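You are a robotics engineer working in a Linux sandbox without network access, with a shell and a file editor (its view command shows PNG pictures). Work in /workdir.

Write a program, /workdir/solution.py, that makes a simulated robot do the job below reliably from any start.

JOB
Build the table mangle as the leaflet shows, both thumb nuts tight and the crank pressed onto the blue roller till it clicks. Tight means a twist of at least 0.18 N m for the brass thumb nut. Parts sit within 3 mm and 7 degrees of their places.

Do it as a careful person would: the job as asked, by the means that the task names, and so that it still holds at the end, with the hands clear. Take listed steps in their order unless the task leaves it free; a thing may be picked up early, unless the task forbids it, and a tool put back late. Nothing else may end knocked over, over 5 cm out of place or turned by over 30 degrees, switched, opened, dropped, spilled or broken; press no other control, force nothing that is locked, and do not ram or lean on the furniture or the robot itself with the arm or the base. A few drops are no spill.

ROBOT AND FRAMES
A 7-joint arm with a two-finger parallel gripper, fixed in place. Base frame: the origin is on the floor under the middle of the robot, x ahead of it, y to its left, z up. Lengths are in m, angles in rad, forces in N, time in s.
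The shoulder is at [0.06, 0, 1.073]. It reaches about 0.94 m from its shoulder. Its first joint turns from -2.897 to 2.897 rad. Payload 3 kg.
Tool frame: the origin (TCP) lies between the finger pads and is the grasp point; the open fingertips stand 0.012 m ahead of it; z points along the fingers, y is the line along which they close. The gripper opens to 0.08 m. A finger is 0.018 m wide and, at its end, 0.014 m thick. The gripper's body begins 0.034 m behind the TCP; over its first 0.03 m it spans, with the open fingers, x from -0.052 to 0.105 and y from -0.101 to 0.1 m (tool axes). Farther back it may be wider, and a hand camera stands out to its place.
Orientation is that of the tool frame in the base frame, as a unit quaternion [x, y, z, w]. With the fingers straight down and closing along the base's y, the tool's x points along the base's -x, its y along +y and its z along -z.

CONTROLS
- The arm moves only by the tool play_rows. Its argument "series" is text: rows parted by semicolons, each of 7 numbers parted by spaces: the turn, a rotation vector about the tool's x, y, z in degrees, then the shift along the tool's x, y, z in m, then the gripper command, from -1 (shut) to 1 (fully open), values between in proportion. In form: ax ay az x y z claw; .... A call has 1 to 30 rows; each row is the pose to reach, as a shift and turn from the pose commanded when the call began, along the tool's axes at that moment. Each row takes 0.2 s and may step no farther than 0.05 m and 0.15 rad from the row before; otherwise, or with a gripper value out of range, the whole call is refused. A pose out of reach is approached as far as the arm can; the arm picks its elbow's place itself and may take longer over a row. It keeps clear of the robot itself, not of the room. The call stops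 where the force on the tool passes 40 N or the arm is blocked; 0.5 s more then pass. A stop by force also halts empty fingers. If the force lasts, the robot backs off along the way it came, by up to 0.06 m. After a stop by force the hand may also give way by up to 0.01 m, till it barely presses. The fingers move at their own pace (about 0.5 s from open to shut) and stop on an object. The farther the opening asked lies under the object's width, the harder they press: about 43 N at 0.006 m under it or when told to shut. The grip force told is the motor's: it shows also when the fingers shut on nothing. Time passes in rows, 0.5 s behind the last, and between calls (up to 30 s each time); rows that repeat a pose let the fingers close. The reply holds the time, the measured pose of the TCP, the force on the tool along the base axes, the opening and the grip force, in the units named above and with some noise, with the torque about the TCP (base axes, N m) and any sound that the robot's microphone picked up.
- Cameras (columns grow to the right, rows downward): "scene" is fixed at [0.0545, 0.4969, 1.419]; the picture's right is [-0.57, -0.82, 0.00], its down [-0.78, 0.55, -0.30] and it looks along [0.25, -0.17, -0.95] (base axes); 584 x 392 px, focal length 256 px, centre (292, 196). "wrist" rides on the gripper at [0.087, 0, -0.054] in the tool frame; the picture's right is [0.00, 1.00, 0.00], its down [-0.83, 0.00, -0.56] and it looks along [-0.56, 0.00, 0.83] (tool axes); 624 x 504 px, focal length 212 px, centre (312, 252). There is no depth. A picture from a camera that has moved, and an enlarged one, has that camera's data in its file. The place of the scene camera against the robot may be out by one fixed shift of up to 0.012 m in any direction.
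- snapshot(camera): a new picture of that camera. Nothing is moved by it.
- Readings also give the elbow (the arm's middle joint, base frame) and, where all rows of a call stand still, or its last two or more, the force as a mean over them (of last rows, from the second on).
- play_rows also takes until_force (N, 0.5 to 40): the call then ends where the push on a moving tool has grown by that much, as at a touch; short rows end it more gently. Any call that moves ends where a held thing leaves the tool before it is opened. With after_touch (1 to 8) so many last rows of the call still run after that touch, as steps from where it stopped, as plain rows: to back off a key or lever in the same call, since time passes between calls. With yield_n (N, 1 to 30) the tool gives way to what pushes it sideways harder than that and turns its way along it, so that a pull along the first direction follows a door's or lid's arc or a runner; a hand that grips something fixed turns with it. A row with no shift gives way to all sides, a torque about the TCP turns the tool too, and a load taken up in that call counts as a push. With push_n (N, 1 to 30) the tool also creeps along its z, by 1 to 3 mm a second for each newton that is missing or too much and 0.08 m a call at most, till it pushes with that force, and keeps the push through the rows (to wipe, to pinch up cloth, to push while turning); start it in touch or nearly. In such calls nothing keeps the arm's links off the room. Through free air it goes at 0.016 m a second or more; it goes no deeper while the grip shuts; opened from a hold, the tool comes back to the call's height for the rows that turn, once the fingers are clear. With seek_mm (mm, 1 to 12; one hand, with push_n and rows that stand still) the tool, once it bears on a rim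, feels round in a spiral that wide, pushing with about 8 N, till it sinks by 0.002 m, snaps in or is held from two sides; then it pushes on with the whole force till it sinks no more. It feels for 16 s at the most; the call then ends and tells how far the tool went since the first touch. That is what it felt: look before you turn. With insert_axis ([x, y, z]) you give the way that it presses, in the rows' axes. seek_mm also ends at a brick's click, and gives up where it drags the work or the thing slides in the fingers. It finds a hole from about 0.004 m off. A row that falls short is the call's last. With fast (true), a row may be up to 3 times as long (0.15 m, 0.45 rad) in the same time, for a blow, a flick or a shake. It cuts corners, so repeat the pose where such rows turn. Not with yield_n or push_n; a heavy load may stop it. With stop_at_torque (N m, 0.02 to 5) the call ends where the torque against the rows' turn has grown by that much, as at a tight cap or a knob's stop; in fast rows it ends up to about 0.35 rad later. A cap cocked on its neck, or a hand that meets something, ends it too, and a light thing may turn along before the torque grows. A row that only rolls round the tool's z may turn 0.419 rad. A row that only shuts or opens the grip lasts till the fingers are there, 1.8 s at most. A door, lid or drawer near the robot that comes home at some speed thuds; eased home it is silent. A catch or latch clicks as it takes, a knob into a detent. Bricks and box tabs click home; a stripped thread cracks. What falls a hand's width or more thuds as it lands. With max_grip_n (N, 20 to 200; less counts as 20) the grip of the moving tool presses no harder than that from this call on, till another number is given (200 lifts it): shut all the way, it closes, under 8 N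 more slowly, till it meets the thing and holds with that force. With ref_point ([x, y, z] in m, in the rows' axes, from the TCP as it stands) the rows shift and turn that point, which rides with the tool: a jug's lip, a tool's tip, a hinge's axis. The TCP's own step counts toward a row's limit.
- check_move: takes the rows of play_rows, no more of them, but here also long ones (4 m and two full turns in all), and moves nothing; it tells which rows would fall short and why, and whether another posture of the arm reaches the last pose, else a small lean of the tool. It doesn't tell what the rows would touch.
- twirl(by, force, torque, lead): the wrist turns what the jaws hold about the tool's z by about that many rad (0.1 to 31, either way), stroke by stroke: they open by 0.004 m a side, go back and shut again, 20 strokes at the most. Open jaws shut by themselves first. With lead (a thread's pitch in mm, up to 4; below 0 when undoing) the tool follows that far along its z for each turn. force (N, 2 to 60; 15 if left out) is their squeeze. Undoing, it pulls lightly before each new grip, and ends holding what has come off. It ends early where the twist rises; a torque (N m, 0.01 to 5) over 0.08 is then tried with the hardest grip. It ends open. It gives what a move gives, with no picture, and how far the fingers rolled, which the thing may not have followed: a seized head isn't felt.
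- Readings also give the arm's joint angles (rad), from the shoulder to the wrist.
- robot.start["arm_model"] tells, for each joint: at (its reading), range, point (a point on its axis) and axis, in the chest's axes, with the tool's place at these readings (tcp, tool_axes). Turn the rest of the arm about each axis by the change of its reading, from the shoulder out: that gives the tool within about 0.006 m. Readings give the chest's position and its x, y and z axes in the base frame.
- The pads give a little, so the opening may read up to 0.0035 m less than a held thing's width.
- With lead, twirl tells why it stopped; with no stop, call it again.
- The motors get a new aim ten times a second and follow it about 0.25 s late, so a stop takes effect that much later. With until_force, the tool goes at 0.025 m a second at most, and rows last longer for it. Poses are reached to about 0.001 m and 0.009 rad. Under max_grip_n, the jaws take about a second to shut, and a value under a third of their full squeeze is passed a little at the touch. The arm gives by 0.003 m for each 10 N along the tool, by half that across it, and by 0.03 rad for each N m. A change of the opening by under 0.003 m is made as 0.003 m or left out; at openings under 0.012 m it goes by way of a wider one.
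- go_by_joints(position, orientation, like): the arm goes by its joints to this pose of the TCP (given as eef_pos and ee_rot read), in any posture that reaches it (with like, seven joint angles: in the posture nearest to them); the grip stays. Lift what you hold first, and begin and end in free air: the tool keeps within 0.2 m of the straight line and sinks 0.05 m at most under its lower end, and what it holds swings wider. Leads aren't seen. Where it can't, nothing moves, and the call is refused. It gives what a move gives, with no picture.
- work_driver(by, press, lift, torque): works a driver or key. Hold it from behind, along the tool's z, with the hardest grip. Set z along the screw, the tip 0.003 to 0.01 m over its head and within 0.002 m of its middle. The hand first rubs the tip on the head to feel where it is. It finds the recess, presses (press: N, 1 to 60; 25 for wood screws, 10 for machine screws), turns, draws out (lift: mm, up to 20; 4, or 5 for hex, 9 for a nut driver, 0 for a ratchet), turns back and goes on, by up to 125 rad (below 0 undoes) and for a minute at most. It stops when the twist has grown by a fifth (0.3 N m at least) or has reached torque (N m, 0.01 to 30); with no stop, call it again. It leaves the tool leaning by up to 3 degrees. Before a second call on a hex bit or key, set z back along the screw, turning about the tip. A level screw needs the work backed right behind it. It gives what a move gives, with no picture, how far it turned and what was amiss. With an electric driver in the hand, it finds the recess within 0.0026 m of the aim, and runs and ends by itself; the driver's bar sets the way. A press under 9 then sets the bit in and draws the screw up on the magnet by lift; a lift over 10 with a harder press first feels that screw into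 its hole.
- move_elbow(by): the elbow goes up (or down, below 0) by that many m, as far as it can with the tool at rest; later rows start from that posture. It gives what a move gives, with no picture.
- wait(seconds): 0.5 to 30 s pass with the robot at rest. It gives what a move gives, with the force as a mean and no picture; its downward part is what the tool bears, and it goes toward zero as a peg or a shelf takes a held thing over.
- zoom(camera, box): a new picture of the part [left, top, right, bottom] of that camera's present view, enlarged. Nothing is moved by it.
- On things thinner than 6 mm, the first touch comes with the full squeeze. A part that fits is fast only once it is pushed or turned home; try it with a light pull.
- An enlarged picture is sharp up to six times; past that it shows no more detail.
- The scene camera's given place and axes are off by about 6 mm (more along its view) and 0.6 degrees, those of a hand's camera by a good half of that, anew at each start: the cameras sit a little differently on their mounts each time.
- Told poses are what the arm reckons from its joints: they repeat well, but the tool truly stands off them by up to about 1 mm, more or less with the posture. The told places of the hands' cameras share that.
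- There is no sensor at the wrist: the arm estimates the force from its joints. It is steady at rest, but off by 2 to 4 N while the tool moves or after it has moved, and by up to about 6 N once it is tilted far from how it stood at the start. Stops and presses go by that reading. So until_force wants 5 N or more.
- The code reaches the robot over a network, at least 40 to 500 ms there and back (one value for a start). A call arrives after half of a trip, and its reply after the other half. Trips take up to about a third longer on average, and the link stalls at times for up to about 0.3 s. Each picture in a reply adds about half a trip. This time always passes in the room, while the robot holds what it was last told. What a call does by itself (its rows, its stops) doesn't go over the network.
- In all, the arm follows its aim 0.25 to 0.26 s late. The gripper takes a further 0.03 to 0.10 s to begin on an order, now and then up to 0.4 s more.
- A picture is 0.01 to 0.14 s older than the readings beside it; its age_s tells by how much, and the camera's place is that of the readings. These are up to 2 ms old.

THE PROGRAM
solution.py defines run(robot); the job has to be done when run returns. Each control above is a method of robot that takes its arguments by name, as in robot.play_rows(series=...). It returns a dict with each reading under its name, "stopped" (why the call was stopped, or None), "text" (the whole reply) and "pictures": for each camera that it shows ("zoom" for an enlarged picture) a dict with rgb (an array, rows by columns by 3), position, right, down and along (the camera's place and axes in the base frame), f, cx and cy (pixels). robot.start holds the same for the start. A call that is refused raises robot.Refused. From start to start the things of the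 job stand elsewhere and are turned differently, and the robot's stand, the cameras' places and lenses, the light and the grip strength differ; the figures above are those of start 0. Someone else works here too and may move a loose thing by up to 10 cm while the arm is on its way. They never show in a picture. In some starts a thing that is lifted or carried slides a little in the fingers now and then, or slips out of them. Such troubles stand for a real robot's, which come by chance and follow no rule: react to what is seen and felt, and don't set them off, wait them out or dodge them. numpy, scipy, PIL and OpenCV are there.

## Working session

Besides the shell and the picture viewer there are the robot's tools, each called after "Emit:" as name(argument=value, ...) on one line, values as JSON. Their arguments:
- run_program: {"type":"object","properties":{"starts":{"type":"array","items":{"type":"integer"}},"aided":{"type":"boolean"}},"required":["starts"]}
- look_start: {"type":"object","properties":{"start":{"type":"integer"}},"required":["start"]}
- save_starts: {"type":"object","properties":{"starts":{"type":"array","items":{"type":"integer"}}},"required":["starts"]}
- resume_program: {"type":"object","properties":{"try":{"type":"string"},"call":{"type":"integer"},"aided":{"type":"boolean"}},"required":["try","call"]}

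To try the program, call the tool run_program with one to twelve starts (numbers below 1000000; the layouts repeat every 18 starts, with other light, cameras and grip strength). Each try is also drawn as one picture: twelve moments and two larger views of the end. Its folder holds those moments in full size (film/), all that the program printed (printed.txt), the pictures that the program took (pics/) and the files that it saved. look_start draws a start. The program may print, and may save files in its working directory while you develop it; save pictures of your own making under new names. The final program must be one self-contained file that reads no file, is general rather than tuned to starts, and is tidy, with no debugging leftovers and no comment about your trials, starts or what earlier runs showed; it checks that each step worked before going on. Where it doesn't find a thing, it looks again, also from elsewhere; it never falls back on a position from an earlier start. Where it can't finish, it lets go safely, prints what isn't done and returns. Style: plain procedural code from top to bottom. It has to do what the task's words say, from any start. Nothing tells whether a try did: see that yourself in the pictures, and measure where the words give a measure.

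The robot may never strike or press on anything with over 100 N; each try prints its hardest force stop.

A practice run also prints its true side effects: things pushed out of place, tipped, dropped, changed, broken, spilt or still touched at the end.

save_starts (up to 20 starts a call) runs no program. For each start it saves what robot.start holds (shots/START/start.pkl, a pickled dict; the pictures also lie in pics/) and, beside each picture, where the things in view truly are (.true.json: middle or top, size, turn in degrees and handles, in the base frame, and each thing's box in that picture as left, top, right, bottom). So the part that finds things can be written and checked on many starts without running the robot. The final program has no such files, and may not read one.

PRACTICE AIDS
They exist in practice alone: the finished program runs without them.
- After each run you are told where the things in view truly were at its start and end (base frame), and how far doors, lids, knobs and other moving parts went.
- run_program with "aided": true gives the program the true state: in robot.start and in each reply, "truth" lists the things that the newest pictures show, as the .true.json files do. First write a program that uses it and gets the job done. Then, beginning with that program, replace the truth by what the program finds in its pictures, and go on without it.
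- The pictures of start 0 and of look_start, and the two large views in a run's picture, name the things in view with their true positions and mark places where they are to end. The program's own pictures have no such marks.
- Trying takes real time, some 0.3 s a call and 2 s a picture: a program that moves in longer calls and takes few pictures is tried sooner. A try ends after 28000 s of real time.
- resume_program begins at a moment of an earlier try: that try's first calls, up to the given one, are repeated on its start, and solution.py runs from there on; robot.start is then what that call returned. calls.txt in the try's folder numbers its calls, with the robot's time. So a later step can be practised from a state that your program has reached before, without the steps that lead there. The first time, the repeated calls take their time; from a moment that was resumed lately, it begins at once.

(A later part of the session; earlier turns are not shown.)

```bash
cd /workdir && wc -l src/*.py dev/devlib.py
```

```text
    26 src/00_head.py
   178 src/10_geom.py
   113 src/15_parts.py
    79 src/20_kin.py
   128 src/30_move.py
   169 src/40_see.py
    69 src/45_frame.py
   256 src/50_find.py
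   209 src/55_room.py
   123 src/60_look.py
   207 src/65_survey.py
   388 src/70_grip.py
   421 src/80_build.py
    67 dev/devlib.py
  2433 total
```

```bash
cd /workdir && cat src/00_head.py src/10_geom.py src/15_parts.py
```

```text
"""Builds the table mangle step by step, as its leaflet shows."""

from functools import cache
from itertools import chain, islice, product
from types import SimpleNamespace

import cv2
import numpy as np
from scipy.cluster.vq import kmeans2
from scipy.ndimage import median_filter
from scipy.optimize import least_squares
from scipy.spatial import ConvexHull
from scipy.spatial.transform import Rotation

state = SimpleNamespace()


class Trouble(Exception):
    """A step did not go as it should."""


class Part:
    """A part of the mangle and its pose."""

    def __init__(self, name, T):
        self.name, self.T = name, T

# ---------------------------------------------------------------- poses

X, Y, Z = np.eye(3)
MM = 0.001


def unit(v):
    return v / (np.linalg.norm(v, axis=-1, keepdims=True) + 1e-12)


def pose(p=(0, 0, 0), R=np.eye(3)):
    T = np.eye(4)
    T[:3, :3], T[:3, 3] = R, p
    return T


def shift(x=0, y=0, z=0):
    """A translation given in millimetres."""
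    return pose(np.array([x, y, z]) * MM)


def turn(axis, degrees):
    return pose(R=Rotation.from_rotvec(unit(np.asarray(axis, float)) * np.radians(degrees)).as_matrix())


def inv(T):
    return pose(-T[:3, :3].T @ T[:3, 3], T[:3, :3].T)


def apply(T, points):
    return np.asarray(points) @ T[:3, :3].T + T[:3, 3]


def rotvec(R):
    return Rotation.from_matrix(R[:3, :3]).as_rotvec()


def nudge(T, d):
    """T shifted by d[:3] and turned about its own origin by d[3:], both along the base axes."""
    return pose(T[:3, 3] + d[:3], Rotation.from_rotvec(d[3:]).as_matrix() @ T[:3, :3])


def gap(A, B):
    """The nudge that takes B to A."""
    return np.r_[A[:3, 3] - B[:3, 3], rotvec(A[:3, :3] @ B[:3, :3].T)]


def distance(A, B):
    """How far two poses lie apart, in millimetres and degrees."""
    d = gap(A, B)
    return np.linalg.norm(d[:3]) / MM, np.degrees(np.linalg.norm(d[3:]))


def raised(T, mm):
    return shift(z=mm) @ T


def heading(v):
    return np.degrees(np.arctan2(v[1], v[0]))


def tilt_of(v):
    """Degrees between a direction and straight up."""
    return np.degrees(np.arccos(np.clip(unit(v)[2], -1, 1)))


# ---------------------------------------------------------------- shapes: unions of convex solids, given in millimetres

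def box(xs, ys, zs):
    return np.array([(x, y, z) for x in xs for y in ys for z in zs], float)


def prism(axis, span, outline):
    """An outline in the two other coordinates, drawn out along an axis."""
    return np.array([np.insert(np.array(p, float), axis, s) for s in span for p in outline])


def lathe(axis, centre, profile, sides=36, phase=0.0):
    """A profile of (place along the axis, radius) turned about an axis through centre."""
    a = phase + np.arange(sides) * 2 * np.pi / sides
    ring = np.c_[np.cos(a), np.sin(a)]
    return np.vstack([np.insert(centre + r * ring, axis, s, axis=1) for s, r in profile])


def both(solid, mirror):
    return [solid, solid * mirror]


def hull_of(points):
    """The planes of a convex solid, and its edges with the normals on their two sides."""
    hull = ConvexHull(points)
    eq = hull.equations
    planes = eq[np.unique(np.round(eq / [1, 1, 1, MM], 3) + 0.0, axis=0, return_index=True)[1]]
    edges = []
    for i, corners in enumerate(hull.simplices):
        for k, j in enumerate(hull.neighbors[i]):
            if j > i and eq[i, :3] @ eq[j, :3] < 0.9999:
                edges.append((*points[np.delete(corners, k)], eq[i, :3], eq[j, :3]))
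    return planes, edges


def depth_in(shape, points):
    """Per point, how deep it lies in the shape; below zero it lies outside."""
    planes = shape["planes"]
    return -np.maximum.reduceat(points @ planes[:, :3].T + planes[:, 3], shape["first"], axis=1).min(1)


def make_shape(solids, step, holes=()):
    """Solids and hole rims (centre, normal, radius) as planes, and as points sampled along the edges."""
    solids = [s * MM for s in solids]
    hulls = [hull_of(s) for s in solids]
    shape = {"solids": solids, "corners": np.vstack(solids), "planes": np.vstack([h[0] for h in hulls]),
             "first": np.cumsum([0] + [len(h[0]) for h in hulls[:-1]])}
    rows, owed = [], 0.5
    for a, b, n1, n2 in [e for h in hulls for e in h[1]]:
        owed += np.linalg.norm(b - a) / (step * MM)
        count = int(owed)
        owed -= count
        rows += [np.r_[a + (b - a) * (k + 0.5) / count, unit(b - a), n1, n2] for k in range(count)]
    p, along, n1, n2 = np.array(rows).reshape(-1, 4, 3).transpose(1, 0, 2)
    cos = (n1 * n2).sum(1, keepdims=True)
    out1, out2 = unit(n1 - cos * n2), unit(n2 - cos * n1)
    beyond1, beyond2, outside = (depth_in(shape, p + 0.3 * MM * d) > 0
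                                 for d in (out1 - 0.1 * n2, out2 - 0.1 * n1, unit(n1 + n2)))
    real = (~beyond1 & ~beyond2 & ~outside) | (outside & (beyond1 ^ beyond2))
    rows = np.array(rows)[real]
    sharp = (cos[:, 0] < 0.85)[real]
    for centre, normal, radius in holes:
        u = unit(np.cross(normal, [0.3, 0.5, 0.8]))
        a = np.linspace(0, 2 * np.pi, max(12, int(2 * np.pi * radius / step)), endpoint=False)[:, None]
        spoke = np.cos(a) * u + np.sin(a) * np.cross(normal, u)
        face = np.tile(normal, (len(a), 2))
        rows = np.vstack([rows, np.hstack([(centre + radius * spoke) * MM, np.cross(normal, spoke), face])])
        sharp = np.r_[sharp, np.ones(len(a), bool)]
    span = np.array([shape["corners"].min(0), shape["corners"].max(0)])
    shape.update(p=rows[:, :3], along=rows[:, 3:6], n1=rows[:, 6:9], n2=rows[:, 9:], sharp=sharp, span=span,
                 box=box(*span.T), skin=np.vstack([rows[::max(1, int(3 / step)), :3], shape["corners"]]))
    return shape


def filling_of(shape):
    """A few hundred points spread through a shape."""
    points = np.random.default_rng(0).uniform(*shape["span"], (4000, 3))
    return points[depth_in(shape, points) > 0.7 * MM][:400]


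def trimmed(shape, keep):
    """The shape with only those edge points for which keep(x, y, z, direction) holds."""
    kept = keep(*shape["p"].T / MM, np.abs(shape["along"]).argmax(1))
    return {**shape, **{key: shape[key][kept] for key in ("p", "along", "n1", "n2", "sharp")}}


def hidden_by(shape, points, eye, grow=-0.05 * MM):
    """Per point, whether the shape stands between it and the eye (all in the shape's frame)."""
    planes = shape["planes"]
    start = points @ planes[:, :3].T + (planes[:, 3] - grow)
    rate = (planes[:, :3] @ eye + planes[:, 3] - grow) - start
    t = -start / np.where(np.abs(rate) < 1e-12, 1e-12, rate)
    enter = np.maximum.reduceat(np.where(rate < 0, t, 0), shape["first"], axis=1)
    leave = np.minimum.reduceat(np.where(rate >= 0, t, 1), shape["first"], axis=1)
    return (np.maximum(enter, 0) < np.minimum(leave, 1)).any(1)


def hidden(points, eye, screens):
    """Per point, whether any of the screens, given as (shape, pose), stands between it and the eye."""
    behind = [hidden_by(shape, apply(inv(T), points), apply(inv(T), eye), 0.3 * MM) for shape, T in screens]
    return np.any([np.zeros(len(points), bool), *behind], axis=0)


def seen_edges(shape, T, eye, screens=()):
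    """Which edge points show from the eye; screens are other (shape, pose) that may stand in the way."""
    local = apply(inv(T), eye)
    ray = local - shape["p"]
    front1, front2 = (ray * shape["n1"]).sum(1) > 0, (ray * shape["n2"]).sum(1) > 0
    index = np.flatnonzero(np.where(shape["sharp"], front1 | front2, front1 ^ front2))
    index = index[~hidden_by(shape, shape["p"][index], local)]
    return index[~hidden(apply(T, shape["p"][index]), eye, screens)]

# ---------------------------------------------------------------- the mangle's parts and the hand, in millimetres
# The frame's x runs along the rollers toward the crank, its y away from the feed shelf, its z up from the work board.

FLIP_X, FLIP_Y, HALF_TURN = np.array([-1, 1, 1]), np.array([1, -1, 1]), np.array([-1, -1, 1])
ENDS = -1, 1
UPRIGHT_X = 100
STUD_Y = 20
STUD_TOP = 158
POST_TOP = 134
BASE_SPAN = np.array([(-118, 118), (-68, 50)])
BASE_HEIGHT = 12


def frame_solids():
    base = np.vstack([box(*BASE_SPAN, (0, 10.5)), box(*BASE_SPAN + [1.5, -1.5], (BASE_HEIGHT,))])
    post = prism(0, (94.1, 105.9), [(7.45, 30), (27.9, 30), (27.9, 110), (12.1, 110), (7.45, 104.5)])
    half = [box((94.1, 105.9), (-27.9, 27.9), (12, 30)), *both(post, FLIP_Y),
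            *both(box((94.1, 105.9), (12.1, 27.9), (110, POST_TOP)), FLIP_Y),
            lathe(2, (UPRIGHT_X, -STUD_Y), [(POST_TOP, 2.95), (STUD_TOP - 1, 2.95), (STUD_TOP, 2)], 20),
            box((-60, 60), (29.3, 33), (12, 16.2))]
    pins = both(lathe(2, (65, -52), [(12, 3.95), (28.5, 3.95), (29.5, 3)], 20), FLIP_X)
    return [base] + half + [s * HALF_TURN for s in half] + pins


def holder_solids():
    """The pegs and chocks on the work board."""
    pegs = [lathe(2, at, [(0, r), (16, r)], 8, np.pi / 8) for *at, r in (
        (-230, -62.5, 4.8), (-170, -62.5, 4.8), (-325, -222.5, 4.3), (-195, -222.5, 4.3), (270, -182.5, 5.4))]
    chocks = [box((x - 2.6, x + 2.6), (-144.5, -120.5), (0, 4)) for x in (-361.3, -338.7, -301.3, -278.7)]
    cradles = [box((x - 6.5, x + 6.5), (y - 22, y + 22), (0, 8)) for x in (255, 375) for y in (-62, 13)]
    return pegs + chocks + cradles + [box((324, 334), (-195, -170), (0, 16))]


def bearing_solids():
    flange = prism(1, (-13.9, 13.9), [(6.9, 14), (11.5, 14), (11.5, 0), (8.3, 0), (6.9, 1.5)])
    return both(flange, FLIP_X) + [box((-6.9, 6.9), (-6.95, 6.95), (0, 14))]


def roller_solids(right_end):
    return [lathe(0, (0, 0), [(-85.4, 17), (-83.4, 19), (83.4, 19), (85.4, 17)]),
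            lathe(0, (0, 0), [(-116, 6.2), (-115.3, 6.9), (right_end - 0.7, 6.9), (right_end, 6.2)], 24)]


def gutter_shape():
    """The gutter's long walls mirror the board, so of these only the foot and the outline of the rim count."""
    side = prism(0, (-92, 92), [(24.2, 4.3), (27.9, 4.3), (27.9, 14), (24.8, 14)])
    end = prism(1, (-27.9, 27.9), [(88.3, 4.3), (92, 4.3), (92, 14), (89.9, 14)])
    shape = make_shape([box((-92, 92), (-27.9, 27.9), (0, 4.3)), *both(side, FLIP_Y), *both(end, FLIP_X)], 3)
    shape["sharp"] = (shape["p"][:, 2] < 8 * MM) | (np.abs(shape["p"][:, 0]) > 91.5 * MM)
    return trimmed(shape, lambda x, y, z, axis: (axis == 1) | (axis == 0) & (z > 1))


def hand_solids(opening):
    y = opening / 2
    tip = [(s * (4.1 + 4.7 * np.cos(a)), 7.3 + 4.7 * np.sin(a)) for s in (1, -1) for a in np.radians(range(0, 91, 18))]
    outline = [(-8.8, -5.7), (8.8, -5.7)] + tip
    knee = prism(0, (-10.5, 10.5), [(y + 8, -5.7), (y + 15, -5.7), (y + 26, -22), (y + 26, -34), (y + 11, -34)])
    pads = both(prism(1, (y, y + 9.4), outline), FLIP_Y)
    return pads, both(prism(1, (y, y + 14.3), outline), FLIP_Y) + both(knee, FLIP_Y)


FRAME = make_shape(frame_solids(), 3)
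ROUGH_FRAME = make_shape(frame_solids(), 14)
HOLDERS = make_shape(holder_solids(), 3)
BOARD_SPAN = np.array([(-410, 470), (-282.5, 57.5)])
BOARD_HEIGHT = 9
BOARD = make_shape([box(*BOARD_SPAN, (-BOARD_HEIGHT, 0))], 8)
TABLE = make_shape([box((-900, 900), (-330, 600), (-60, -BOARD_HEIGHT))], 20)
WALLS = [make_shape([box(xs, (-1200, 600), (-60, 900))], 300) for xs in ((-660, -560), (580, 680))]
BASKETS = make_shape([box((350, 620), (125, 400), (-9, 90)), box((-580, -340), (165, 460), (-9, 50))], 20)
LEAFLET = make_shape([prism(0, (-210, 210), [(0, 0), (140, 265), (143, 263), (4, 0)])], 8)
LEAFLET_STAND = make_shape([prism(0, (-214, 214), [(-4, 0), (138, 269), (194, 269), (194, 0)])], 20)
PALM = make_shape([
    np.vstack([box((-19.5, 19.5), (-96, 96), (-34,)), box((-21, 21), (-103, 103), (-42, -110)),
               box((-32, 32), (-15, 15), (-95, -110))]),
    box((-52, -31), (-17, 17), (-85, -48)),
    prism(1, (-14, 14), [(100, -50), (117, -72), (95, -88), (77, -66)]),
    prism(1, (-5, 5), [(85, -70), (90, -82), (30, -108), (25, -96)]),
    lathe(2, (0, 0), [(-108, 46), (-260, 46)], 10),
    box((-66, 0), (-95, 0), (-145, -110)), box((-10, 10), (40, 110), (-132, -90))], 5)
BODY = make_shape([PALM["solids"][0] / MM], 20)
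CAMERA = pose([0.0864, 0, -0.0537], Rotation.from_matrix(
    [[0, -0.8268, -0.5624], [1, 0, 0], [0, -0.5624, 0.8268]]).as_matrix())

SHAPES = {
    "gutter": gutter_shape(),
    "brass bearing": make_shape(bearing_solids() + both(prism(0, (-6.7, 6.7), [(2, 14), (6.9, 14), (6.9, 15.8)]),
                                                        FLIP_Y), 1.2),
    "plain roller": make_shape(roller_solids(116), 2.5),
    "blue roller": make_shape(roller_solids(124.4) + [lathe(0, (0, 0), [(124.4, 5.4), (138.4, 5.4), (139.4, 4.4)], 24)],
                              2.5),
    "black bearing": trimmed(make_shape(bearing_solids() + [lathe(2, (0, 0), [(14, 4.5), (22.8, 4.5), (24, 3.3)], 24)],
                                        1.2), lambda x, y, z, axis: (z > 0.1) | (np.abs(x) > 6.9)),
    "spring": make_shape([lathe(2, (0, 0), [(0, 7.6), (1.2, 8.5), (22.8, 8.5), (24, 7.6)], 24)], 1.2,
                         [((0, 0, 24), Z, 6.2), ((0, 0, 0), -Z, 6.2)]),
    "top bar": make_shape([box((-112, 112), (-29, 29), (0, 7.8)),
                           prism(1, (-6.7, 6.7), [(-56.8, 7.8), (56.8, 7.8), (40, 25.9), (-40, 25.9)])], 2.5,
                          [((s * UPRIGHT_X, -s * STUD_Y, z), n, 3.7) for s in (1, -1) for z, n in ((7.8, Z), (0, -Z))]),
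    "thumb nut": make_shape([lathe(2, (0, 0), [(5, 13), (16, 13)], 12), lathe(2, (0, 0), [(0, 8), (5, 8)], 24)], 1.2,
                            [((0, 0, 16), Z, 3.25), ((0, 0, 0), -Z, 3.25)]),
    "feed shelf": make_shape([box((-84.9, 84.9), (-21.9, 21.9), (49.8, 55.9)),
                              *both(lathe(2, (65, 0), [(0, 8), (49.8, 8)], 24), FLIP_X)], 2.5),
    "crank": make_shape([lathe(0, (0, 0), [(0, 11), (16, 11)], 24),
                         prism(0, (16, 21.8), [(-10.5, -10.6), (-10.5, 10.6), (67, -7.9), (67, 7.9)]),
                         lathe(0, (58, 0), [(21.8, 6), (32, 9.1), (58, 9.5), (64, 6)], 24)], 1.5,
                        [((0, 0, 0), -X, 5.7)]),
}
for part_shape in SHAPES.values():
    part_shape["filling"] = filling_of(part_shape)
COIL_OUTLINE = make_shape([lathe(2, (0, 0), [(-0.4, 7), (1.8, 9), (22.2, 9), (24.4, 7)], 24)], 1.2)
COIL_OUTLINE["sharp"][:] = False
TOP_COIL = make_shape([lathe(2, (0, 0), [(20, 7), (21, 8.5)])], 0.7)
```

```bash
cd /workdir && cat src/80_build.py
```

```text
# ---------------------------------------------------------------- putting parts in

TIGHT = 0.18
TWO_WAYS = [np.eye(4), turn(Z, 180)]
ANY_WAY = [turn(Z, yaw) for yaw in range(0, 360, 15)]


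def frame_from_here(marks, frame):
    """The frame's pose as the hand's camera sees it round the marks, free of the arm's own errors."""
    view = photo(apply(state.frame, marks * MM), 6)
    screens = placed(state.built) + [(SHAPES[state.held.name], view.tool @ state.held.T)]
    T, share, _ = fit(FRAME, frame, [view], trust(0.7, 0.1), (2.5, 2, 1.5, 1, 0.7, 0.7), screens)
    centre = pose(marks.mean(0) * MM); log('frame here %.2f' % share, g6(inv(state.frame) @ T @ centre, centre)); show(view, FRAME, T)  # dev
    return T if share > 0.4 else frame


def bring_near(step):
    """Carries the held part to where its way in begins, or in front of that, and makes sure of how it lies in the hand.
    Gives the tool's poses at the seat and at the beginning of the way in, both counted from the frame."""
    held = state.held
    for _ in range(4):
        seat, room = seat_for(held.T, held.width, step, 0.045)
        log('seat room %.1f' % room)  # dev
        if room < 0.5:
            raise Trouble("the hand has no room to put the %s in as it holds it" % step.name)
        seat = seat @ inv(held.T)
        ways_in = [shift(z=mm) @ pose(-step.way * (step.depth + STAND_OFF) * MM) @ seat for mm in range(0, 61, 15)]
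        front = state.frame @ pose(step.side * step.aside * MM)
        way_in = next((tool for tool in ways_in if not step.aside or free_room(front @ tool) > 5), ways_in[-1])
        carry_to(front @ way_in, [state.frame @ way_in, state.frame @ seat])
        before = held.T
        look_in_hand()
        if max(distance(before, held.T)) < 2:
            return seat @ before @ inv(held.T), way_in @ before @ inv(held.T)
    raise Trouble("the %s keeps sliding in the fingers" % step.name)


def slide_in(goal, way):
    """Feels the held part level along a way to a pose. Where it meets something, it is tried a little to each side.
    Gives the shift that got it there."""
    left = None
    for mm in 0, 3, -3, 6, -6:
        aside = pose(np.cross(way, Z) * mm * MM)
        if mm:
            move(pose(-way * (left + 6) * MM) @ aside @ goal, step=5)
        left = feel(aside @ goal, way, 7)
        if left < 2:
            log('SLID IN', mm) if mm else None  # dev
            return aside
        move(pose(-way * (left + 6) * MM) @ aside @ goal, step=10)
    raise Trouble("the %s met something in front of its place" % state.held.name)


def line_up(step):
    """Brings the held part to its way in and measures it against the frame; gives the tool's pose at the seat."""
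    seat, way_in = bring_near(step)
    x, _, z = step.place[:3, 3] / MM
    marks = box((x - 15, x + 15), (-30, 30), (90, 160)) if x else box((-110, 110), (-30, 30), (10, 160))
    frame, aside = state.frame, np.eye(4)
    if step.aside:
        frame = frame_from_here(marks if z > 50 else box((-110, 110), (-70, 0), (10, 60)), frame)
        move(frame @ pose(step.side * step.aside * MM) @ way_in)
        state.way_back = frame[:3, :3] @ step.side, state.aim
        aside = slide_in(frame @ way_in, -frame[:3, :3] @ step.side)
    state.way_back = -state.frame[:3, :3] @ step.way, state.aim
    return aside @ frame_from_here(marks, frame) @ seat


def work_in(seated, step, enough):
    """Feels the held part along its way to the seat till it is within so many millimetres. Where it catches, it is
    tried a little to each side, first to the side that it is pushed to."""
    way = state.frame[:3, :3] @ step.way
    sides = np.array([Y, np.cross(step.way, Y)]) @ state.frame[:3, :3].T
    beyond = 0 if step.early else 1.5
    for k, aside in enumerate([(0, 0), (1, 0), (-1, 0), (1.8, 0), (0, 1), (0, -1), (-1.8, 0)]):
        goal = pose((aside @ sides + beyond * way) * MM) @ seated
        if k:
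            move(pose(-way * (left + 5) * MM) @ goal, step=5)
        left = feel(goal, way, step.force, max(12, step.depth / 5))
        if left - beyond < enough:
            log('WENT IN', step.name, k, ((aside @ sides) @ state.frame[:3, :3]).round(1), 'tool x', (state.aim[:3, 0] @ state.frame[:3, :3]).round(1)) if k else None  # dev
            return
        if not k:
            sides *= np.where(sides @ state.force < 0, -1, 1)[:, None]
        move(pose(-way * (left + 5) * MM) @ goal, step=10)
    raise Trouble("the %s did not go in" % step.name)


def lower_in(step):
    """Lets the held part down into its place and leaves it there."""
    work_in(line_up(step), step, 2)
    shelf = step.name == "feed shelf"
    state.built.append(Part(step.name, raised(let_go(5 if shelf else 3).T, -step.early)))
    if shelf:
        back_out(45)
    draw_back()


def twist_after_turn():
    """Turns the tool on clockwise by a little, and gives the twist about the vertical that the arm then feels."""
    play([state.aim @ turn(Z, 4)] * 2)
    return state.reply["ft_torque"][2]


def tighten(over_nut):
    """Twirls the nut under the tool down its stud, then turns it on with the hardest grip till it bears a twist
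    well over that asked for. The jaws open right then, before they ride over the nut's corners and push it back."""
    for _ in range(3):
        for _ in range(4):
            reply = note(state.robot.twirl(by=31, torque=0.3, lead=1))
            state.aim, state.opening = state.tool, state.width
            log('twirl', reply['stopped'], reply.get('fingers rolled'), on_board(state.tool[:3, 3]))  # dev
            if reply["stopped"]:
                break
        move(pose(over_nut, state.aim[:3, :3]) @ turn(Z, np.clip(np.degrees(-0.5 - state.joints[6]), -170, 170)), step=2)
        idle = np.mean([twist_after_turn() for _ in range(6)][1:])
        set_opening(0)
        twists = []
        while len(twists) < 24 and (len(twists) < 3 or np.mean(twists[-3:]) < 1.6 * TIGHT):
            twists.append(twist_after_turn() - idle)
        log('TWIST idle %.2f' % idle, np.round(twists, 2), 'w %.1f' % state.width, state.heard)  # dev
        set_opening(37)
        if np.mean(twists[-3:]) >= 1.6 * TIGHT:
            return True
    return False


def screw_on(step):
    """Sets the held nut on its stud, searching round where it meets the stud's tip, and turns it till it is tight."""
    seated = line_up(step)
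    if feel(seated, -Z, 8) > 1.5:
        play([state.aim] * 2, push_n=8, seek_mm=3)
        log('seek', state.reply['stopped'], g6(inv(state.frame) @ state.tool, inv(state.frame) @ seated))  # dev
    if (state.tool - seated)[2, 3] > 4 * MM:
        raise Trouble("the thumb nut did not go onto its stud")
    state.built.append(Part(step.name, raised(state.tool @ state.held.T, -step.early)))
    state.held = None
    if not tighten(at_height(state.tool, seated[2, 3] - (step.early - 0.5) * MM)[:3, 3]):
        state.faults.append("a thumb nut did not get tight")
    draw_back()


def press_on(step):
    """Slides the held crank onto the blue roller's shaft and presses till it clicks. The roller, which gives way
    to the push, is drawn back to the middle, and the crank is left to sink till it hangs."""
    seated = line_up(step)
    way = state.frame[:3, :3] @ step.way
    state.heard = ""
    work_in(seated, step, 3)
    for _ in range(16):
        if "snap" in state.heard or "click" in state.heard:
            break
        play([pose(way * MM) @ state.aim] * 2)
        log('press', on_board(state.tool[:3, 3]), state.force @ state.frame[:3, :3], state.heard)  # dev
    else:
        raise Trouble("the crank did not click")
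    state.built.append(Part(step.name, seated @ state.held.T))
    state.held, width = None, state.held.width
    play(line(state.aim, pose(way * ((seated - state.aim)[:3, 3] @ way)) @ state.aim, 2))
    set_opening(width + 6)
    back_out(60)
    note(state.robot.wait(seconds=25))


# ---------------------------------------------------------------- the leaflet's steps

def step_for(name, place, turns, depth, fasten=lower_in, early=0, way=-Z, lean=40, aside=0, side=-Y, force=11):
    """A step: the part's place in the frame, its like turns there, and how far before it the way in begins. The part
    is let go early by so much, and comes to its way in level from a side, from so far aside."""
    seats = [pose(-way * early * MM) @ place @ T for T in turns]
    return SimpleNamespace(name=name, place=place, seats=seats, depth=depth, fasten=fasten, early=early, way=way,
                           lean=lean, aside=aside, side=side, force=force)


STEPS = [
    step_for("gutter", shift(z=12), TWO_WAYS, 16, early=1, aside=75),
    *[step_for("brass bearing", shift(s * UPRIGHT_X, 0, 30), TWO_WAYS, 38, early=67) for s in ENDS],
    step_for("plain roller", shift(z=51), TWO_WAYS, 95),
    step_for("blue roller", shift(z=89), TWO_WAYS[:1], 57),
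    *[step_for("black bearing", shift(s * UPRIGHT_X, 0, 96), TWO_WAYS, 39) for s in ENDS],
    *[step_for("spring", shift(s * UPRIGHT_X, 0, 110), ANY_WAY, 25) for s in ENDS],
    step_for("top bar", shift(z=POST_TOP), TWO_WAYS, 26, aside=70),
    *[step_for("thumb nut", shift(s * UPRIGHT_X, -s * STUD_Y, 142), ANY_WAY, 11, screw_on, early=6, lean=2) for s in ENDS],
    step_for("crank", shift(124.5, 0, 89), [np.eye(4), turn(X, 180)], 18, press_on, way=-X, aside=45, side=X,
             force=8),
    step_for("feed shelf", shift(0, -52, 12), TWO_WAYS, 18, lean=70, aside=48, force=8),
]
BLUE_ROLLER = [step.name for step in STEPS].index("blue roller")


def measure(part, step):
    """Looks how a part sits in the frame. Gives its offset from its place in the frame's millimetres and how many
    degrees it is askew, or None where it does not show there."""
    views = [None]
    for _ in range(2):
        views = look_at(centre_of(part), radius_of(part.name) + (22 if part.name in SMALL else 0), part, views[0])
        if not views:
            break
        frame, share = frame_in(views, (4, 3, 2, 1.5, 1, 0.7))
        if share < 0.3 or distance(frame @ step.place, state.frame @ step.place)[0] > 2.5:
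            log('frame in doubt %.2f' % share, g6(frame @ step.place, state.frame @ step.place))  # dev
            follow_frame()
            frame, share = frame_in(views, (4, 3, 2, 1.5, 1, 0.7))
        seen = frame @ inv(state.frame)
        screens = [(FRAME, frame)] + [(SHAPES[other.name], seen @ other.T) for other in state.built if other is not part]
        guesses, belief = [seen @ part.T, frame @ step.place], trust(2, 3)
        if part.name == "crank":
            guesses = [frame @ step.place @ turn(X, angle) for angle in range(-180, 1, 10)]
        elif part.name.endswith("roller"):
            guesses = [frame @ shift(x) @ step.place for x in (-3, 0, 3)]
        elif part.name == "gutter":
            belief = trust((2, 2, 0.3), (0.5, 0.5, 3))
        elif part.name == "spring":
            guesses, belief = [frame @ shift(z=z) @ step.place for z in (0, 10)], trust((2, 2, 0.03), 3)
        T, share, _ = best_fit(SHAPES[part.name], guesses, views, belief, (3, 2, 1.5, 1, 0.7, 0.5), screens)
        built_log(part, step, inv(frame) @ T, share, views, T, frame)  # dev
        if share > (0.45 if part.name in ("spring", "crank") else 0.56):
            part.T = inv(seen) @ T
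            return offset_of(inv(frame) @ T, step)
    return None


def offset_of(T, step):
    point = middle_of(step.name) * (step.name != "crank")
    axes = [0] if step.name == "crank" or step.name.endswith("roller") else [2] if len(step.seats) > 2 else [0, 2]
    askew = max(np.degrees(np.arccos(min(1, abs(T[:3, k] @ step.place[:3, k])))) for k in axes)
    return (apply(T, point) - apply(step.place, point)) / MM, askew


def grip_in_frame(part, tools, width, opening):
    """Shuts the jaws on a part that is built in, in the roomiest of the tool's poses; gives that pose."""
    tools = [tool for tool in tools if in_reach(tool, tool @ shift(z=-HOVER))]
    tool = max(tools, key=lambda tool: least_room(PALM, tool, standing()), default=None)
    if tool is None or least_room(PALM, tool, standing()) < 0:
        raise Trouble("the hand cannot get at the %s" % part.name)
    state.opening = opening
    travel(tool @ shift(z=-1.5 * HOVER), [tool])
    close_on(tool, -tool[:3, 2], width)
    return tool


def slide_roller(part, mm):
    """Slides a roller along its axis, holding it by its body, or by the crank's hub once that is on."""
    by_hub = any(other.name == "crank" for other in state.built)
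    z, width = on_board(part.T[:3, 3])[2], 22 if by_hub else 38
    places = [(-31, 0, 0), (31, 180, 0), (-39, 0, -8), (39, 180, -8)]
    if by_hub:
        places = [(127.5 - mm, yaw, tilt) for yaw, tilt in ((180, 22), (180, 28), (0, -28), (0, -34))]
    grip_in_frame(part, [state.frame @ shift(x, 0, z + 3 * by_hub) @ pointing_down(yaw, tilt) for x, yaw, tilt in places],
                  width, width + 12)
    ease_to(pose(state.frame[:3, 0] * mm * MM) @ state.tool)
    set_opening(width + 12)
    draw_back()


def off_its_peg(step):
    """Looks straight down on a step's spring. Gives by how many millimetres, along the rollers, it stands off its
    bearing's peg and off its place in the frame; noughts where the picture does not tell."""
    top = state.frame @ step.place @ shift(z=24)
    tools = [top @ shift(z=115) @ pointing_down(yaw) @ pose(-CAMERA[:3, 3]) for yaw in range(0, 360, 30)]
    travel(min(tools, key=lambda tool: distance(tool, state.aim)[1] + 1000 * (not in_reach(tool))))
    view = photo(apply(top, box((-12, 12), (-16, 16), (-24, 0)) * MM), 3)
    frame = frame_in([view], (3, 2, 1.5, 1, 0.7))[0]
    rocked = [frame @ step.place @ shift(z=-13) @ turn(X, degrees) @ shift(z=-1) for degrees in (-5, 0, 5)]
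    bearing, share, _ = best_fit(SHAPES["black bearing"], rocked, [view], trust((1, 1, 0.05), (0.05, 0.05, 3)),
                                 (1.5, 1, 0.7, 0.5), [(FRAME, frame), (SHAPES["spring"], frame @ step.place)])
    guesses = [bearing @ shift(*offset) for offset in box((-1, 0, 1), (-1, 0, 1), (14,))]
    coil, coil_share, _ = best_fit(TOP_COIL, guesses, [view], trust((2, 2, 0.05), 0.05), (1, 0.7, 0.5, 0.4))
    log('PEG %.2f %.2f' % (share, coil_share), ((inv(bearing) @ coil)[:2, 3] / MM).round(2), 'bearing', g6(inv(frame) @ bearing @ shift(z=14), step.place)[:3], 'coil', (apply(inv(frame) @ coil, [0, 0, .021]) / MM).round(1)); show(view, TOP_COIL, coil); show(view, 'black bearing', bearing, 1)  # dev
    return [(inv(T) @ coil)[0, 3] / MM * (min(share, coil_share) > 0.5) for T in (bearing, frame @ step.place)]


def centre_spring(number):
    """A spring has play on its peg, and so has its bearing in the frame. Where the two add up,
    the spring is set back on the peg."""
    spring = state.built[number]
    for _ in range(2):
        off, in_all = off_its_peg(STEPS[number])
        if not 0.4 < abs(off) < 2.5 or in_all * np.sign(off) < 1.2:
            return
        x = apply(inv(state.frame), centre_of(spring))[0] / MM
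        tool = grip_in_frame(spring, [state.frame @ shift(x, 0, 130) @ pointing_down(yaw) for yaw in (90, -90)], 17.2, 26)
        across = pose(-state.frame[:3, 0] * (off + 0.3 * np.sign(off)) * MM)
        ease_to(raised(across @ tool, 1))
        log('CENTRE spring %.1f' % off, g6(inv(state.frame) @ state.tool, inv(state.frame) @ across @ tool))  # dev
        spring.T = across @ spring.T
        set_opening(26)
        draw_back()


def centre_roller(number):
    """A roller has play along its axis and can creep; this keeps it in the middle."""
    part, step = state.built[number], STEPS[number]
    for _ in range(3):
        found = measure(part, step)
        if found is None or abs(found[0][0]) < 1.3:
            return
        log('CENTRE', part.name, found[0])  # dev
        slide_roller(part, -found[0][0])


def confirm(number):
    """Checks that a step's part sits in its place. One that does not, or turns up elsewhere, counts as loose again."""
    part, step = state.built[number], STEPS[number]
    if step.name.endswith("roller"):
        centre_roller(number)
    if step.name == "spring":
        centre_spring(number)
    found = measure(part, step)
    if sits_well(found, 2.8) or step.fasten is not lower_in:
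        return
    lacking = missing().count(step.name)
    state.built.remove(part)
    if found:
        state.loose.append(part)
    else:
        survey()
        if missing().count(step.name) > lacking:
            return state.built.append(part)
    raise Trouble("the %s does not sit as it should" % step.name)


def sits_well(found, mm):
    return found is not None and np.linalg.norm(found[0]) < mm and found[1] < 7


def after_slip(step):
    """A part that slipped out right over its place may have fallen into it, and is looked for there first."""
    part, state.slipped = state.slipped, None
    place = state.frame @ step.place
    if part.name == step.name and np.linalg.norm((part.T - place)[:2, 3]) < 12 * MM:
        if step.fasten is lower_in:
            state.built.append(Part(step.name, place))
        elif step.fasten is screw_on:
            state.loose.append(Part(step.name, raised(place, step.early)))


def carry_out(number):
    """One step of the leaflet, tried again where something goes wrong."""
    step = STEPS[number]
    checkpoint(); log('=====', number, step.name)  # dev
    for _ in range(8):
        try:
            draw_back()
            if state.slipped:
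                after_slip(step)
            if len(state.built) == number:
                mishaps = state.held.mishaps if state.held else 0
                if state.held and (mishaps > 1 or state.held.name != step.name):
                    put_down()
                if mishaps:
                    follow_frame()
                if not state.held:
                    if step.name == "black bearing":
                        centre_roller(BLUE_ROLLER)
                    fetch(step)
                step.fasten(step)
            return confirm(number)
        except (Trouble, state.robot.Refused) as trouble:
            print("Trying again: %s." % trouble)
            if state.held:
                state.held.mishaps += 1
            log('TROUBLE', trouble); checkpoint()  # dev
    raise Trouble("the %s could not be fitted" % step.name)


def inspect():
    """A last look at all that is built, but for the springs, which are shut in under the top bar."""
    centre_roller(BLUE_ROLLER)
    for part, step in zip(state.built, STEPS):
        if step.name != "spring" and not sits_well(measure(part, step), 3):
            state.faults.append("the %s may not sit in its place" % step.name)


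def clear_hand():
    """Sets down what is still held, if need be right where the hand is, and takes the hand well away."""
    for attempt in range(4):
        try:
            draw_back()
            if state.held and attempt < 3:
                put_down()
            elif state.held:
                set_down_at(at_height(state.aim, state.board[2, 3]))
            state.opening = FULL_OPENING
            return travel(state.board @ shift(0, -170, 280) @ pointing_down(-90))
        except (Trouble, state.robot.Refused) as trouble:
            print("Trying again: %s." % trouble)
    state.faults.append("the hand could not be taken away")


def begin(robot):
    arm = {key: np.array(value) for key, value in robot.start["arm_model"].items()}
    arm["chest"] = np.array(robot.start["chest position"])
    vars(state).update(robot=robot, arm=arm, shoulder=arm["chest"] + arm["point"][0], mount=np.eye(4),
                       focal=robot.start["pictures"]["wrist"]["f"], opening=FULL_OPENING, heard="", way_back=None,
                       built=[], loose=[], leaflet=[], held=None, faults=[], surveys=0, unfound=None, slipped=None,
                       failed=[])
    note(robot.start)
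    state.aim = state.tool


def run(robot):
    robot = Spy(robot)  # dev
    resume(robot) if CP else None  # dev
    if not CP:  # dev
        begin(robot)
    try:
        if not CP:  # dev
            find_frame()
        for number in range(len(state.built), len(STEPS)):
            carry_out(number)
        inspect()
    except (Trouble, robot.Refused) as trouble:
        state.faults.append(str(trouble))
    if state.leaflet:
        clear_hand()
    if len(state.built) < len(STEPS):
        state.faults.append("still to be fitted: " + ", ".join(step.name for step in STEPS[len(state.built):]))
    print("Not done: %s." % "; ".join(state.faults) if state.faults else "The mangle is built.")
    report()  # dev
```

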